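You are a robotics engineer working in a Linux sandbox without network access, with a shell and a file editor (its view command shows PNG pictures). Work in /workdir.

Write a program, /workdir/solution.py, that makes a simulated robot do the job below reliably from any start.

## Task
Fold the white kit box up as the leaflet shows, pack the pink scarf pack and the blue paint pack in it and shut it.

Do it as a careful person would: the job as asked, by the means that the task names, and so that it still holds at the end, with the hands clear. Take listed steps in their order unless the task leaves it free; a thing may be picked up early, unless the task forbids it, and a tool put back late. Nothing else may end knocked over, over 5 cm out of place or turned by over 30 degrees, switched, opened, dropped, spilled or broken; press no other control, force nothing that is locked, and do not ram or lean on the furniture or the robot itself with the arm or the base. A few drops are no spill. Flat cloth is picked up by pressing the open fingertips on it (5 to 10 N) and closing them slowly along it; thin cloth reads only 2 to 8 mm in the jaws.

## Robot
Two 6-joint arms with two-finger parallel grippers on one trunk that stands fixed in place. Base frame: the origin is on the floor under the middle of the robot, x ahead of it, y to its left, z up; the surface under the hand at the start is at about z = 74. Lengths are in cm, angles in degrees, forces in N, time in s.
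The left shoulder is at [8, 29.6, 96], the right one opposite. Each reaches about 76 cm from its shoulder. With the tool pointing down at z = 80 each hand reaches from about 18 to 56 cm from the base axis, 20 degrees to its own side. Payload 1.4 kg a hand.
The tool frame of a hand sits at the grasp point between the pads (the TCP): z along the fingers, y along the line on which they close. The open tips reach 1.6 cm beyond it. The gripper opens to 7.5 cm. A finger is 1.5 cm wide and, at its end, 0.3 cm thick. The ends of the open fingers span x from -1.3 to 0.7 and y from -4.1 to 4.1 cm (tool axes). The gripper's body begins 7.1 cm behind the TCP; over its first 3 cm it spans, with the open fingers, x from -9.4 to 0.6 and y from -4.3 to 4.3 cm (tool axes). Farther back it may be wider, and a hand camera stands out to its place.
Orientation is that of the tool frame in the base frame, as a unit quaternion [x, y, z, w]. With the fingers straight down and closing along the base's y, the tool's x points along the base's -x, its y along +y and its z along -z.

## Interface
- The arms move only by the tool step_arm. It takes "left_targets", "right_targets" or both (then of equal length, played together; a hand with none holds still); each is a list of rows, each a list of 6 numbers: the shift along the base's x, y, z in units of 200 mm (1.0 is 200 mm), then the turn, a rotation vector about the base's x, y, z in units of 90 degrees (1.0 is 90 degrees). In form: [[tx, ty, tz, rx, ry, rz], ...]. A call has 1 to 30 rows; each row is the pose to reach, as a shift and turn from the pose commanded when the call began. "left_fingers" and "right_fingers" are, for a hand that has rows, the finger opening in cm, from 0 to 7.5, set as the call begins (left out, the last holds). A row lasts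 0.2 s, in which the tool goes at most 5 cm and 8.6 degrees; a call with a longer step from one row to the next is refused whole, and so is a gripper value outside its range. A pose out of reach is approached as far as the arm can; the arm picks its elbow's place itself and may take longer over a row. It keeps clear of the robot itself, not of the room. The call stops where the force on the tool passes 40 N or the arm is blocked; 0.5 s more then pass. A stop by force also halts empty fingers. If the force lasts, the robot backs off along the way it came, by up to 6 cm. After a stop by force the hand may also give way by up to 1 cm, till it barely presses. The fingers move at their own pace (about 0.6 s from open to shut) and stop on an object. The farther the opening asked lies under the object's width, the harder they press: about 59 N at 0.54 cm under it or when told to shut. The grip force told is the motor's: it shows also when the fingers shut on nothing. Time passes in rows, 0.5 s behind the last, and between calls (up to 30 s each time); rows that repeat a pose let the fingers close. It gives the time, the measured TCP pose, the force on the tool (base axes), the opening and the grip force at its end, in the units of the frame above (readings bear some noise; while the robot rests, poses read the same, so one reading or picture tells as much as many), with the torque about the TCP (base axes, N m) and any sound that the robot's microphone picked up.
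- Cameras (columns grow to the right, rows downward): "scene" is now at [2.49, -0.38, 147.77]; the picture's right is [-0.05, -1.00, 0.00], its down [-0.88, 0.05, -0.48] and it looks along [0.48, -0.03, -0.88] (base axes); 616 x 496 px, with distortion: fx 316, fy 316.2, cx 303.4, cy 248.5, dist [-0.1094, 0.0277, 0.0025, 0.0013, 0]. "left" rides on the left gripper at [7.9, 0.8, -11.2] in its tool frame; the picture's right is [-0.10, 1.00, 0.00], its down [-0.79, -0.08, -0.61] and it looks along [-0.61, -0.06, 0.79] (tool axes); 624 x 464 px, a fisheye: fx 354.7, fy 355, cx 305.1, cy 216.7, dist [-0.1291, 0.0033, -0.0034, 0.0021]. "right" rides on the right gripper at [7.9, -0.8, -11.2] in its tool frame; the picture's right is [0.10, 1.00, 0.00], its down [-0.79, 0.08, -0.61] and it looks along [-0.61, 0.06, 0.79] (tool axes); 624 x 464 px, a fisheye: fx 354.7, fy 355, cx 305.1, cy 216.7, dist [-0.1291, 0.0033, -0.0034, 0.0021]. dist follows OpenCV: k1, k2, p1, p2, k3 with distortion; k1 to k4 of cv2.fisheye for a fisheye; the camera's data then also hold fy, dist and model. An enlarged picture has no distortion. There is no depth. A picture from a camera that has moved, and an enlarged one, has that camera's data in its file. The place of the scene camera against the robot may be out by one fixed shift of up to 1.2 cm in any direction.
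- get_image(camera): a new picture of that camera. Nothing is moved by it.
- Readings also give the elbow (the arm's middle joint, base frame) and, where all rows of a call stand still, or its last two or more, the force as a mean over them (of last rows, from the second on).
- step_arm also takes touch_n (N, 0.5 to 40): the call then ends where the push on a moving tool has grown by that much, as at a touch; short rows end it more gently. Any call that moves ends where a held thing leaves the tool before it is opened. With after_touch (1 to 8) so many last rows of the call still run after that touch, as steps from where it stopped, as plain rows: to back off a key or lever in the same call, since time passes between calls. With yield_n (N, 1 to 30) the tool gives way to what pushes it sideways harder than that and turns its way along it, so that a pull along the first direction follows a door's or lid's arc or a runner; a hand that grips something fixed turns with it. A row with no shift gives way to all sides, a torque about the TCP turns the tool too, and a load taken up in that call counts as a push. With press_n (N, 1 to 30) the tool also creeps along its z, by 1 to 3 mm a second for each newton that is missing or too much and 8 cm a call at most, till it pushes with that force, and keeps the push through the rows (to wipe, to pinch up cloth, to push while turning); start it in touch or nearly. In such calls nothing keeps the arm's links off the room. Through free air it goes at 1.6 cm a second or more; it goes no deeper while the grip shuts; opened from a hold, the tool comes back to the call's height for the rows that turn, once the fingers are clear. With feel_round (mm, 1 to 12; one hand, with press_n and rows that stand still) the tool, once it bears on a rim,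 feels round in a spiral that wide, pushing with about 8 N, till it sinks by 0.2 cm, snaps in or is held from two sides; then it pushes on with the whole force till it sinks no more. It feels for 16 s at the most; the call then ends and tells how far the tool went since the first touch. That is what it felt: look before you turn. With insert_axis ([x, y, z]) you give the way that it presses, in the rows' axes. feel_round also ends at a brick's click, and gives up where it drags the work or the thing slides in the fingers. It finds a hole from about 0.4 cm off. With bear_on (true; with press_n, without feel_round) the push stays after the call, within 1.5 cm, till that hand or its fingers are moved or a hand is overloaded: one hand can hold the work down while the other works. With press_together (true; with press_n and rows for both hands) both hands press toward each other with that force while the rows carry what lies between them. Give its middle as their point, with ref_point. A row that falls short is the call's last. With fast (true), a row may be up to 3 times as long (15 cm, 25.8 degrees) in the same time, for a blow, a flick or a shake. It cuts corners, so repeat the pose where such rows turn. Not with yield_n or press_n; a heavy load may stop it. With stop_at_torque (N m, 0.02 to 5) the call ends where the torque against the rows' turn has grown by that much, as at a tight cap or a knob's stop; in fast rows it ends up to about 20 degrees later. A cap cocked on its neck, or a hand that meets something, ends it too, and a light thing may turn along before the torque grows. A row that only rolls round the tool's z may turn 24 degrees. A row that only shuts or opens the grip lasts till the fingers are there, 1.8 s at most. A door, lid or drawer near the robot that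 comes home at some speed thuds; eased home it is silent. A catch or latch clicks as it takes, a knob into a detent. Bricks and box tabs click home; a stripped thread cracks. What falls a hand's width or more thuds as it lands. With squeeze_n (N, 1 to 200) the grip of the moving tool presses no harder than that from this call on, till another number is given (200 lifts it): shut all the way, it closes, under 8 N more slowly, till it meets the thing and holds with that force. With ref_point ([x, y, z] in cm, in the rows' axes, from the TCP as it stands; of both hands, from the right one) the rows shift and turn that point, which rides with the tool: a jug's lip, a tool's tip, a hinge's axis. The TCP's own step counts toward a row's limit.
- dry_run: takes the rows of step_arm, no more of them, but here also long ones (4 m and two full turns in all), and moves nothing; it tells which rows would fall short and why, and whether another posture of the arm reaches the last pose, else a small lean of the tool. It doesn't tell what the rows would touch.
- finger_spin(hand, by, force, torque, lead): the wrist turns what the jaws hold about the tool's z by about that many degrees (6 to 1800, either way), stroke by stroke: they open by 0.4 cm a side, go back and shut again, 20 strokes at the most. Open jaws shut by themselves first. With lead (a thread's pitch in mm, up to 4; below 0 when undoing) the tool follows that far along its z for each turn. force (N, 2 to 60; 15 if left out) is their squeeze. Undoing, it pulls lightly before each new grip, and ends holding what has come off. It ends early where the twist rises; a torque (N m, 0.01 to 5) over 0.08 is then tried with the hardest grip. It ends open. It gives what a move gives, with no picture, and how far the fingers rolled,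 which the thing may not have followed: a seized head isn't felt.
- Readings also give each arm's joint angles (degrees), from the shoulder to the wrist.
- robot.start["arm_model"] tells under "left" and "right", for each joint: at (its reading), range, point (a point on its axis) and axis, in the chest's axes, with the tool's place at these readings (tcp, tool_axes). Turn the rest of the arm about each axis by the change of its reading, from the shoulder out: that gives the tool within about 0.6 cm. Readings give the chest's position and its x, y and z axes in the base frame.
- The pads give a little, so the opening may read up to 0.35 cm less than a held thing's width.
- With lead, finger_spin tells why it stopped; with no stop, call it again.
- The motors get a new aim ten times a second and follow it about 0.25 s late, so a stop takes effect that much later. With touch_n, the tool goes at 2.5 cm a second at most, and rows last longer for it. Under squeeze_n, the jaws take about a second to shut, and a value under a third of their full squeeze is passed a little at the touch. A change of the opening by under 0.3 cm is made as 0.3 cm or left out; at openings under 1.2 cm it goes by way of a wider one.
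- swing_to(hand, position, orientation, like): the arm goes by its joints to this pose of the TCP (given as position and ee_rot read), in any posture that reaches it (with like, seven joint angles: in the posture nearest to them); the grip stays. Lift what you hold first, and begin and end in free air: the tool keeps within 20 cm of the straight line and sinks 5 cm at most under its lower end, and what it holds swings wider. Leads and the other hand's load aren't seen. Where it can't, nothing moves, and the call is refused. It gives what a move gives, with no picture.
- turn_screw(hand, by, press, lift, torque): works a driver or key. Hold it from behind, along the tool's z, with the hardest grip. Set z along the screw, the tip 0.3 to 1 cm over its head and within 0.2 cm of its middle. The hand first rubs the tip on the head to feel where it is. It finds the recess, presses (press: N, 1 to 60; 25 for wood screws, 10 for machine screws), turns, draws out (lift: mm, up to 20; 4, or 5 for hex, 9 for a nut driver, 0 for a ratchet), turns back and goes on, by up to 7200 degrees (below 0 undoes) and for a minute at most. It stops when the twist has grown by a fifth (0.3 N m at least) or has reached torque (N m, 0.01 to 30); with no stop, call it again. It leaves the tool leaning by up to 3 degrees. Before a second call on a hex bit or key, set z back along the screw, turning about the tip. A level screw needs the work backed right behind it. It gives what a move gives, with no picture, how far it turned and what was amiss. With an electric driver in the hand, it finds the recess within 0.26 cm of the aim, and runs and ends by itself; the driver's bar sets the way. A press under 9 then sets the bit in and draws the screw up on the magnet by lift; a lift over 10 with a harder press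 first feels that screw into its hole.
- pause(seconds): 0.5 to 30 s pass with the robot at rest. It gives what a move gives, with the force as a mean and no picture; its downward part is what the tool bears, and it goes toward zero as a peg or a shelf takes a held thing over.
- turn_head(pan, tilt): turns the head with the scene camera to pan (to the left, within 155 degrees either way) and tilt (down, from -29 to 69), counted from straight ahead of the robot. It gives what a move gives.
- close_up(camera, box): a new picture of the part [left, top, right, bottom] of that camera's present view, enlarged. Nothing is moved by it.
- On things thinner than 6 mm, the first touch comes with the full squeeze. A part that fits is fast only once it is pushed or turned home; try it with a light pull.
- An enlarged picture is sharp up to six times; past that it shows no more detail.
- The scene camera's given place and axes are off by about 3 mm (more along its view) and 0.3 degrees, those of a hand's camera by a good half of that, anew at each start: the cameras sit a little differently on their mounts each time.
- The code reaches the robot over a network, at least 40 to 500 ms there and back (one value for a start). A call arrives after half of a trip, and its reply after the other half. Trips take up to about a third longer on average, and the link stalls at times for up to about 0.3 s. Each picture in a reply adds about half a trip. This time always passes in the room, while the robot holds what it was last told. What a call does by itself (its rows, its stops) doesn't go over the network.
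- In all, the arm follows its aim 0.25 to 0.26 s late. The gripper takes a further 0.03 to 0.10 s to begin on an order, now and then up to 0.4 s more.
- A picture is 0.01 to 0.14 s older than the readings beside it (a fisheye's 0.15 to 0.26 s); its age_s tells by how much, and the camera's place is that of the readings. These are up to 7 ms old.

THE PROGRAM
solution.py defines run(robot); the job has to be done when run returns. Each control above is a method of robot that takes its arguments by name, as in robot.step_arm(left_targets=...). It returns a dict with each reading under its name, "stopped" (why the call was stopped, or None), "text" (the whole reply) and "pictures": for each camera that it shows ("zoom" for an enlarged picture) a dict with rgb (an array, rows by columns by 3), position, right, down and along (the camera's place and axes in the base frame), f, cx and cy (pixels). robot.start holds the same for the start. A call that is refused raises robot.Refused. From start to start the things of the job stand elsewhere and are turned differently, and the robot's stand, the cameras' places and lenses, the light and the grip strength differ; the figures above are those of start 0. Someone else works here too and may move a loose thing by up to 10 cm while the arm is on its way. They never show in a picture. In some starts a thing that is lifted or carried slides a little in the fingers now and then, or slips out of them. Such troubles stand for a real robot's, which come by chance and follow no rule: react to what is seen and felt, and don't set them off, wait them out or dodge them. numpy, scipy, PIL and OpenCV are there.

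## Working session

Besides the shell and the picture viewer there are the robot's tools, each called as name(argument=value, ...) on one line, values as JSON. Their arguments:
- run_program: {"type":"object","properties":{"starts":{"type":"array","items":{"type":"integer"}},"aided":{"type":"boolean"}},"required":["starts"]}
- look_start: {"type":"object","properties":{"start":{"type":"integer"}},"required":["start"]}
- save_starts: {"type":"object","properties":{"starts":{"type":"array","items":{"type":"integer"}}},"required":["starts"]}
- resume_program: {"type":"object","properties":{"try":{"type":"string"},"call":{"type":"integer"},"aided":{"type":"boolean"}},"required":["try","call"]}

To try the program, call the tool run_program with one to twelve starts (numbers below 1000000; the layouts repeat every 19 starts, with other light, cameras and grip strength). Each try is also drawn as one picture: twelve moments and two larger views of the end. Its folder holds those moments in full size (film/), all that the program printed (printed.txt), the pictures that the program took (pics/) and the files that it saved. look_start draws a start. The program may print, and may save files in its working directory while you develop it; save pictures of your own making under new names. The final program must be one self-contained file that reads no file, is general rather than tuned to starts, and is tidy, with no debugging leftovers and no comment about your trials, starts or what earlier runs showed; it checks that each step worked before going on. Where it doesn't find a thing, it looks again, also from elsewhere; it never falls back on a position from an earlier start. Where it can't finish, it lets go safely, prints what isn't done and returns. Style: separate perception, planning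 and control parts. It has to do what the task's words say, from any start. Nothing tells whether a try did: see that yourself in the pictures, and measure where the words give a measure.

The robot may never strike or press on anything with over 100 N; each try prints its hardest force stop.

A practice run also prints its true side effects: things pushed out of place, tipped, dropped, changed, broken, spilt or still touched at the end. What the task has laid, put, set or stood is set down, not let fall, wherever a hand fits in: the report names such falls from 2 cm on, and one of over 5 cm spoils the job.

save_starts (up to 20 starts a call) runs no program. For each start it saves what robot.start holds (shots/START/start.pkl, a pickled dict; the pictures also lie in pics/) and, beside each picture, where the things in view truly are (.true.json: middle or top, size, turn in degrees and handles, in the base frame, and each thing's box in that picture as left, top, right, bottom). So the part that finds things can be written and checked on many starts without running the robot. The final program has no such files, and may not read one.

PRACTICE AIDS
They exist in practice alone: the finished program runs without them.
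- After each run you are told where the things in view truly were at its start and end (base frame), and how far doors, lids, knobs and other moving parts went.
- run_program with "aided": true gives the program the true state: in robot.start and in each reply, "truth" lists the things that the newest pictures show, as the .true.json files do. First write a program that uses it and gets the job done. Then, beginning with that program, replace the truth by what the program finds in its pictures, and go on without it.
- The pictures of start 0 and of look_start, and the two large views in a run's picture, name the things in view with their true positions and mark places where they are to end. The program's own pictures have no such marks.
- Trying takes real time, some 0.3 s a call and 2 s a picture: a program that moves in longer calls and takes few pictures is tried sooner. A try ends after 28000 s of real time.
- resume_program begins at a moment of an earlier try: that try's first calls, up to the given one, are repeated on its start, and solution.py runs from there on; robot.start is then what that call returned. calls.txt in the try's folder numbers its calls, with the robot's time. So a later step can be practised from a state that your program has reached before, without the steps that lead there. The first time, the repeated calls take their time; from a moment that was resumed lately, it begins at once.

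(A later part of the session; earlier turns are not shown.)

View /tmp/m.png

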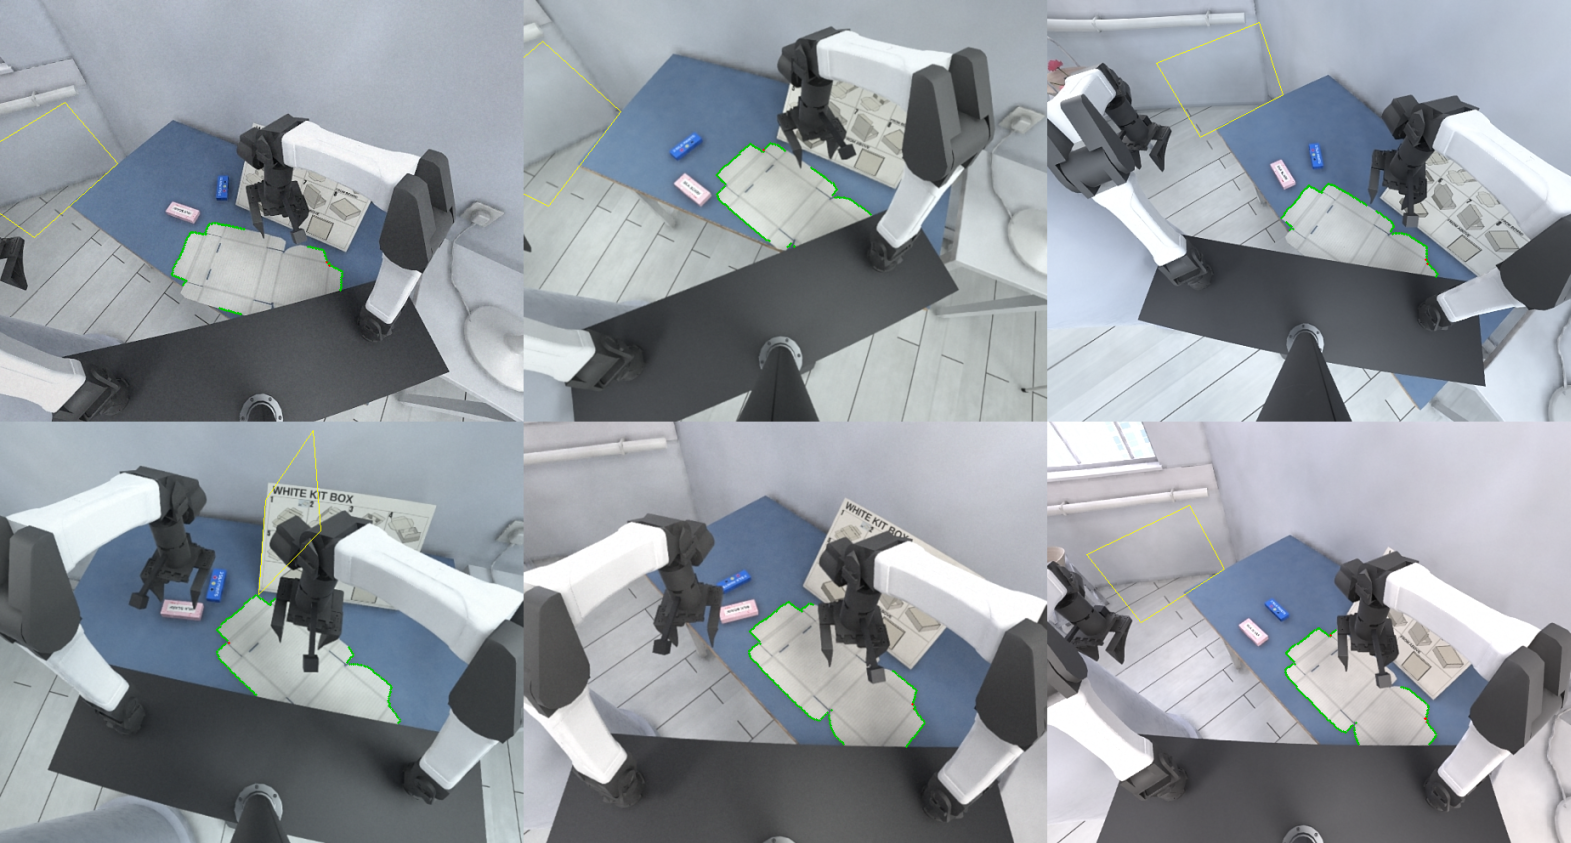

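```bash
cd /workdir; ls runs/036_start16; for r in 032 033 034 035 036; do echo "== $r"; f=$(ls runs/${r}_start16/*.py 2>/dev/null); [ -n "$f" ] && sed -n '/^def exp/,$p' $f | cut -c1-230; cut -c1-170 runs/${r}_start16/printed.txt | grep -v "^hold\|ear (" | tail -22; done
```

```text
calls.txt
film
film.png
log.pkl
pics
printed.txt
solution.py
== 032
def exp(b):
    b.setup(16);b.st('left')
    ear(b,1,1)
    carry(b,(33,-4,51))
    ear(b,1,-1)
    c=Crease(b,'inner wall',('left',),shift=1.8)
    for k in range(4):
        if c.now()<23: c.lift(d=1.6)
    f=Front(b,c.flip,c.pitch);f.v=c.o[1]*Y
    c.o[0]=13.26;c.L=5.5;f.r=c.pinch(.6)
    f.lead([(0,a) for a in np.linspace(90,142,6)],'rolled');b.call('pause',seconds=10)
    f.lead([(0,125)],'back')
    H=hold_plan(b,'right',[(-3,-3),(-3,2),(-16,-6),(-21,-6),(-16,0),(-21,-10),(-26,-6)],spheres('left',b.Q('left',[(ridge(a)+f.r*uz(p)+f.v,f.R(p-90)) for a,p in ((0,125),(90,125))])))
    hold(b,'right',*H)
    for a in (20,40,60,80,92): f.lead([(a,125)],'up',-X*(a>50))
    b.call('pause',seconds=10)
    f.lead([(a,135) for a in np.linspace(92,55,4)],'relax')
    b.go('left',b.cmd['left'],3,hold=2);b.rel('left',5*b.M@uz(135));b.rel('left',3*Z);b.st('left','released')
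    f.push(*f.state())
    b.park('left');unhold(b,'right');b.park('right');b.st('left')
    b.zoom(b.B(5,0,2),60)
[49] done l (10.8 2.1 6.7)(18.2 2.1 6.7) F (-0 0 1) box (-0.1 0.0 0.2) -0  IW=6 WT=25
[52] seat l (13.1 2.0 0.2)(17.4 2.0 0.1) F (0 0 -8) box (-0.2 -0.0 0.2) -0  IW=10
[53] pinch l (13.3 1.8 2.3)w0.21 F (0 0 1) box (-0.0 -0.4 0.1) -0  FW=4 IW=26 LBE=81 LFE=66 RBE=81 RFE=66 WT=59
[54] rolled l (11.1 1.9 2.1)w0.21 F (1 -0 -0) box (-0.5 -0.2 0.1) 1  FW=7 LFE=83 RFE=83 WT=110
[56] back l (11.6 2.0 2.1)w0.21 F (0 0 -0) box (-0.7 -0.1 0.2) -0  FW=3 IW=19 LFE=67 RFE=67 WT=103
[60] up l (11.4 2.0 3.7)w0.21 F (-0 0 1) box (-0.7 -0.2 0.8) -0 4 BW=2 LFE=66 L=1 WT=99
[61] up l (11.0 2.0 5.4)w0.21 F (-1 0 1) box (-0.8 -0.1 1.6) 1 7 BW=4 FW=5 IW=16 L=3 WT=98
[62] up l (10.3 2.3 7.1)w0.21 F (-4 -1 1) box (-1.1 0.0 2.4) 1 12 BW=7 FW=6 IW=14 LLW=1 L=5 WT=96
[63] up l (9.6 2.5 8.4)w0.21 F (-5 -1 0) box (-1.3 0.2 2.9) 2 15 BW=9 FW=8 IW=12 WT=95
[64] up l (9.2 2.7 8.7)w0.21 F (-7 -1 0) box (-1.5 0.4 3.0) 2 15 FW=10 IW=11
[66] relax l (9.9 2.5 6.5)w0.21 F (-2 -1 -0) box (-1.3 0.3 1.9) 2 10 BW=6 IW=16 L=3 WT=102
[69] STOP left p [34.09  0.46 85.82] p-cmd [-0.01  0.21 -2.89] left hand out of reach, approached as far as the arm can: row 1 (row 1: joint 4 at its end (1 is at the sho
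[69] released l (4.7 1.9 8.8)(6.9 1.9 10.9) F (0 0 0) box (-1.1 0.3 0.2) 2  BW=-0 FW=-0 IW=11 LLW=-0 L=0 WT=65
[71] at l (14.4 2.0 3.3)(20.2 2.0 1.7) F (-0 0 1) box (0.0 0.0 0.2) -0  IW=12 WT=69
[72] up l (5.0 2.1 5.5)(11.1 2.1 5.5) F (-1 1 -1) box (-0.1 0.1 0.2) -0  FW=4 IW=15 WT=94
[73] 180 l (5.0 2.1 5.0)(11.1 2.1 5.1) F (-1 0 -2) box (-0.1 0.1 0.2) -0  FW=1 IW=16 WT=98
[74] 225 l (6.2 2.0 2.8)(12.2 2.0 3.0) F (-0 0 -3) box (-0.1 0.1 0.2) -0  
[75] 235 l (7.3 2.0 2.7)(11.1 2.0 2.9) F (-2 0 -1) box (-0.1 0.1 0.2) -0  FW=3 IW=18 LFE=72 LS=82 RFE=72 WT=108
[76] 250 l (8.4 2.1 2.4)(10.6 2.1 2.6) F (-3 0 -1) box (-0.1 0.2 0.2) -0  LFE=81 RFE=81 RS=83 WT=118
[77] shut l (9.5 2.1 3.0)(10.6 2.1 3.1) F (-4 0 -5) box (-0.1 0.2 0.2) -0  FW=-0 IW=13 LFE=73 RFE=73 WT=114
[79] done l (7.2 2.1 8.3)(10.1 2.1 8.3) F (-1 0 2) box (-0.2 0.2 0.2) -0  IW=11 LFE=66 RFE=66 WT=77
[83]  l (31.0 27.4 22.0)(33.3 29.3 22.0) F (-0 -0 1) box (-0.2 0.2 0.2) -0  WT=67
== 033
def exp(b):
    b.setup(16);b.st('left')
    c=Crease(b,'inner wall',('left',),shift=1.8)
    f=Front(b,c.flip,c.pitch);f.v=c.o[1]*Y
    c.o[0]=13.26;c.L=5.5;f.r=c.pinch(.6)
    H=hold_plan(b,'right',[(u,v) for u in (-3,-5) for v in (-4,-1,2)],spheres('left',b.Q('left',[(ridge(a)+f.r*uz(p)+f.v,f.R(p-90)) for a,p in ((0,90),(90,95))]+[(np.array([7.8,1.8,2.4]),f.R(0))])))
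    hold(b,'right',*H)
    for a in (20,40,60,80,92): f.lead([(a,95)],'up',-X*(a>50))
    b.call('pause',seconds=10)
    f.lead([(a,95) for a in np.linspace(92,55,4)],'relax')
    b.go('left',b.cmd['left'],4,hold=2);b.rel('left',4*Z);b.st('left','released')
    f.push(*f.state(),tilt=-20)
    b.park('left');unhold(b,'right');b.park('right');b.st('left')
    b.zoom(b.B(5,0,2),60)
[1]  l (10.9 2.1 6.7)(18.4 2.1 6.7) F (0 0 0) box (0.0 0.0 0.2) -0  IW=6 LBE=82 LFE=66 LS=81 RBE=82 RFE=66 RS=81 WT=25
inner wall (np.float64(17.031222920256965), 'left', 1, 0, array([13.93,  1.8 ,  0.  ]))
[4] seat l (13.7 1.7 0.3)(17.4 1.7 0.2) F (0 0 -8) box (-0.2 -0.0 0.2) -0  IW=14
[5] pinch l (13.6 1.7 2.6)w0.21 F (0 -0 -1) box (0.2 -0.1 0.1) -0  FW=4 IW=24 WT=61
[8] hold r (-3.6 -4.8 1.3)w0.00 F (-1 1 -7) box (0.2 -0.1 0.1) -0  LBE=66
[9] up l (13.1 1.8 4.5)w0.21 F (-0 -0 0) box (0.1 -0.1 0.7) 1 4 BW=4 FW=8 IW=22
[10] up l (12.7 1.9 6.2)w0.21 F (-1 -0 0) box (0.1 -0.1 1.4) 1 9 BW=9 IW=20 LBE=60 WT=60
[11] up l (12.1 2.1 7.4)w0.21 F (-3 -0 0) box (-0.1 0.0 1.7) 2 11 BW=11 FW=12 IW=17 LBE=56 LS=82 WT=58
[12] up l (11.3 2.2 8.2)w0.21 F (-5 -1 -0) box (-0.3 0.0 1.7) 2 10 FW=23 IW=14 LBE=51 WT=53
[13] up l (10.2 2.2 8.3)w0.21 F (-5 -1 -1) box (-0.6 0.1 1.3) 2 8 BW=8 FW=40 IW=10 LBE=42 LFE=74 LS=79 RFE=70 RS=75 WT=43
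[15] relax l (11.3 1.9 7.6)w0.21 F (-1 -0 -2) box (-0.5 -0.0 1.2) 1 7 FW=32 IW=13 LBE=37 LFE=68 RFE=66
[17] released l (9.2 1.8 10.9)(13.2 1.8 11.2) F (-1 0 -0) box (-0.7 0.1 0.3) 2 1 BW=1 FW=20 IW=10 LBE=12 LFE=66 WT=34
[19] at l (15.2 1.7 5.2)(20.8 1.7 3.1) F (-1 -0 -1) box (-0.1 0.1 0.2) -0  LBE=10 WT=36
[20] up l (5.9 1.8 7.7)(11.8 1.8 6.7) F (-2 -0 -2) box (-0.1 0.2 0.1) 1  BW=0 FW=77 IW=16 LBE=15 LFE=88 LS=73 RFE=90 RS=71 WT=51
[21] 180 l (4.4 1.8 6.7)(10.4 1.8 6.6) F (1 -0 -8) box (-0.2 0.1 0.1) 1  FW=88 IW=21 LBE=11 LFE=106 LS=76 RFE=107 RS=75 WT=52
[22] 225 l (4.0 1.8 5.9)(10.0 1.8 5.5) F (3 -1 -14) box (-0.2 0.1 0.1) 1  FW=94 IW=25 LBE=5 LFE=116 LS=80 RFE=118 RS=80 WT=54
[23] 235 l (4.1 1.7 5.6)(7.9 1.7 5.3) F (3 -1 -11) box (-0.2 0.1 0.1) 1  FW=92 IW=27 LBE=1 LS=83 RFE=114 RS=83 WT=60
[24] 250 l (5.2 1.7 5.4)(7.7 1.7 5.3) F (3 -1 -13) box (-0.2 0.1 0.1) 1  IW=25 LBE=-2 LFE=111 LS=85 RFE=109 RS=85 WT=64
[25] shut l (7.3 1.7 5.3)w0.00 F (1 -1 -14) box (-0.2 0.1 0.1) 1  FW=88 IW=16 LBE=-5 LFE=95 LS=86 RFE=93 RS=87 WT=74
[27] done l (6.8 2.1 8.6)(9.8 2.1 8.6) F (-1 0 1) box (-0.2 0.1 0.1) 1  FW=73 IW=12 LBE=1 LFE=86 LS=83 RFE=87 RS=85 WT=45
[31]  l (30.9 27.4 22.6)(33.3 29.3 22.6) F (0 -0 -2) box (-0.2 0.1 0.1) 1  FW=48 LBE=18 LFE=78 LS=80 RFE=81 RS=83 WT=40
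== 034
def exp(b):
    b.setup(16);b.st('left')
    ear(b,1,1);ear(b,1,-1)
    c=Crease(b,'inner wall',('left',),shift=1.8)
    f=Front(b,c.flip,c.pitch);f.v=c.o[1]*Y
    c.o[0]=13.26;c.L=5.5;f.r=c.pinch(.6)
    H=hold_plan(b,'right',[(u,v) for u in (-1,-3,-5) for v in (-5,-2,1,4)],spheres('left',b.Q('left',[(ridge(a)+f.r*uz(p)+f.v,f.R(p-90)) for a,p in ((0,90),(90,95))]+[(np.array([7.8,1.8,2.4]),f.R(0))])))
    hold(b,'right',*H)
    for a in (20,40,60,80,92): f.lead([(a,95)],'up',-X*(a>50))
    b.call('pause',seconds=10)
    f.lead([(a,95) for a in np.linspace(92,55,4)],'relax')
    b.go('left',b.cmd['left'],4,hold=2);b.rel('left',4*Z);b.st('left','released')
    f.push(*f.state(),tilt=-20)
    b.park('left');unhold(b,'right');b.park('right');b.st('left')
    b.zoom(b.B(5,0,2),60)
[25] over r (3.9 -6.3 3.1)w0.23 F (0 -0 -1) box (0.0 0.0 0.2) -0  LFE=149 LS=91
[29] done r (6.0 -4.7 8.0)(9.1 -4.6 8.0) F (0 -0 1) box (0.0 0.0 0.2) -0  LFE=89 LS=81
inner wall (np.float64(17.031222920257036), 'left', 1, 0, array([13.93,  1.8 ,  0.  ]))
[37] seat l (13.5 1.7 0.3)(17.3 1.7 0.2) F (0 0 -8) box (-0.2 -0.0 0.2) -0  IW=13
[38] pinch l (13.3 1.9 2.7)w0.21 F (1 0 -1) box (-0.1 0.0 0.1) -0  FW=5 IW=24 WT=60
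[42] hold r (-5.0 -4.7 0.3)w0.00 F (0 -0 -11) box (-0.1 0.0 0.1) -0  
[43] up l (12.9 1.8 4.1)w0.21 F (-0 0 2) box (-0.1 0.0 0.2) -0 1 FW=16 IW=20 WT=58
[44] up l (12.3 1.7 5.5)w0.21 F (-1 -0 3) box (-0.1 -0.1 0.5) -0 2 BW=2 FW=28 IW=16 WT=49
[45] up l (11.2 1.7 6.7)w0.21 F (-2 -0 2) box (-0.1 -0.1 0.5) -0 2 FW=45 IW=10 WT=38
[46] up l (9.8 1.8 7.4)w0.21 F (-3 -0 2) box (-0.1 0.0 0.4) -0 1 FW=61 IW=6 WT=28
[47] up l (9.0 1.9 7.6)w0.21 F (-3 -1 2) box (-0.2 0.1 0.4) 1 1 BW=1 FW=70 IW=3 WT=23
[49] relax l (10.8 1.8 7.0)w0.21 F (0 -0 -0) box (-0.1 0.0 0.4) -0 2 FW=54 IW=9 WT=31
[51] released l (8.9 1.6 10.8)(12.9 1.6 11.2) F (-0 0 -0) box (-0.3 0.0 0.1) -0  FW=39
[53] at l (13.2 1.8 6.9)(18.9 1.8 4.8) F (-0 -0 -0) box (-0.1 0.1 0.1) -0  
[54] up l (5.6 1.7 7.7)(11.5 1.7 6.6) F (-1 0 -1) box (-0.1 0.1 0.1) -0  FW=84 IW=14 WT=45
[55] 180 l (4.8 1.7 6.5)(10.8 1.7 6.4) F (0 0 -7) box (-0.1 0.1 0.1) -0  FW=87 IW=27 LFE=92 RFE=92 WT=52
[56] 225 l (5.0 1.7 3.9)(11.0 1.6 3.8) F (2 0 -6) box (-0.1 0.1 0.1) -0  IW=39 LFE=89 LS=88 RFE=89 RS=88 WT=81
[57] 235 l (5.2 1.6 3.9)(8.9 1.6 3.8) F (2 -0 -5) box (0.0 0.0 0.1) -0  IW=37 WT=84
[58] 250 l (6.3 1.6 3.7)(8.5 1.6 3.7) F (1 -0 -6) box (0.0 0.0 0.1) -0  FW=89 IW=41 LS=90 RS=90 WT=97
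[59] shut l (6.9 1.6 3.6)(8.3 1.6 3.6) F (0 -0 -7) box (0.0 0.0 0.1) -0  IW=64 WT=96
[61] done l (6.3 1.9 8.8)(9.2 1.9 8.8) F (0 0 -0) box (-0.1 0.1 0.1) -0  FW=50 IW=32 LS=84 RS=84 WT=52
[66]  l (29.6 28.5 22.6)(31.8 30.5 22.5) F (-0 -0 -2) box (-0.1 0.1 0.1) -0  
== 035
def exp(b):
    b.setup(16);b.st('left')
    f=Front(b,1,0);f.v=1.8*Y
    f.push(*f.state())
    if f.state()[1]<250: f.push(*f.state(),r=4.5,last=225)
    b.park('left');unhold(b,'right');b.park('right');b.st('left')
    b.zoom(b.B(5,0,2),60)
[1]  l (6.3 1.8 8.8)(9.3 1.8 8.8) F (0 0 0) box (0.0 0.0 0.1) -0  FW=50 IW=32 LBE=81 LFE=89 LS=84 RBE=81 RFE=89 RS=84 WT=52
[4] up l (4.8 1.6 5.5)(10.7 1.6 5.6) F (-1 0 -4) box (0.0 0.0 0.1) -0  FW=80 IW=37 LFE=96 RFE=97 WT=65
[5] 180 l (4.8 1.6 5.3)(10.8 1.5 5.4) F (-1 -0 -5) box (0.0 0.0 0.1) -0  LS=85 RS=85
[6] deep l (5.8 1.6 2.4)(11.8 1.5 2.4) F (3 0 -5) box (0.0 0.0 0.1) -0  FW=87 IW=70 LFE=90 LS=91 RFE=90 RS=91 WT=77
[7] shut l (6.0 1.6 2.1)(8.6 1.6 2.1) F (1 0 -3) box (0.1 -0.0 0.1) -0  FW=88 IW=65 LS=89 RS=89 WT=89
[8] 30 l (6.5 1.7 2.2)(8.2 1.7 2.2) F (1 0 -0) box (0.1 -0.0 0.2) -0  IW=80 WT=84
[9] 60 l (7.3 1.7 2.3)(8.2 1.7 2.3) F (-0 0 -1) box (0.1 -0.0 0.2) -0 1 FW=90 IW=108 WT=72
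[10] down l (7.4 1.7 2.1)(8.2 1.7 2.1) F (0 0 -10) box (0.1 -0.0 0.1) -0  
[12] done l (6.5 1.8 9.1)(9.5 1.8 9.1) F (-1 -0 -0) box (0.1 -0.0 0.1) -0  IW=104 WT=75
[17]  l (29.6 28.4 22.4)(31.8 30.4 22.4) F (-0 -1 -1) box (-0.3 0.0 0.1) -0  LBE=66
== 036
def exp(b):
    b.setup(16);b.st('left');h='left'
    L=down(0-b.a,10) if 0 else down(-180+90+0,0)@rot(Z,0)
    L=down(-90,0)
    pt=np.array([7.55,0,5.55])
    b.travel(h,b.P(h,pt+4*Z,L),0)
    b.go(h,b.P(h,pt,L),step=1.5);b.st(h,'at')
    for F in (4,8,14,20,26):
        b.go(h,b.P(h,pt-.2*Z,L,F=-F*Z),step=1,hold=1);b.st(h,f'{F}')
    b.go(h,b.P(h,pt,L),step=1.5);b.rel(h,4*Z);b.st(h,'off')
    b.park(h)
    b.zoom(b.B(7,0,2),40)
[1]  l (29.8 28.4 22.4)(32.1 30.4 22.4) F (0 0 0) box (0.0 0.0 0.1) -0  LBE=66 LS=88 RBE=81 RFE=90 RS=88 WT=76
[3] at l (7.3 -0.0 5.8)w0.00 F (1 0 -1) box (0.0 0.0 0.1) -0  FW=90 IW=103 LFE=90
[4] 4 l (7.5 -0.0 5.3)w0.00 F (1 0 -4) box (0.0 0.0 0.1) -0  IW=101 WT=78
   !! heard: click, click
[5] 8 l (7.4 0.0 5.2)w0.00 F (1 1 -8) box (0.0 0.0 0.1) -0  IW=98 WT=81
[6] 14 l (7.4 0.0 5.2)w0.00 F (1 0 -13) box (0.0 0.0 0.1) -0  
[7] 20 l (7.4 0.1 5.0)w0.00 F (1 0 -19) box (0.0 0.0 0.1) -0  IW=94 WT=85
[8] 26 l (7.4 0.1 4.9)w0.00 F (1 1 -25) box (0.0 0.0 0.1) -0  IW=88 WT=91
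[10] off l (7.5 0.2 9.3)w0.00 F (1 0 0) box (0.0 0.0 0.2) -0  
```

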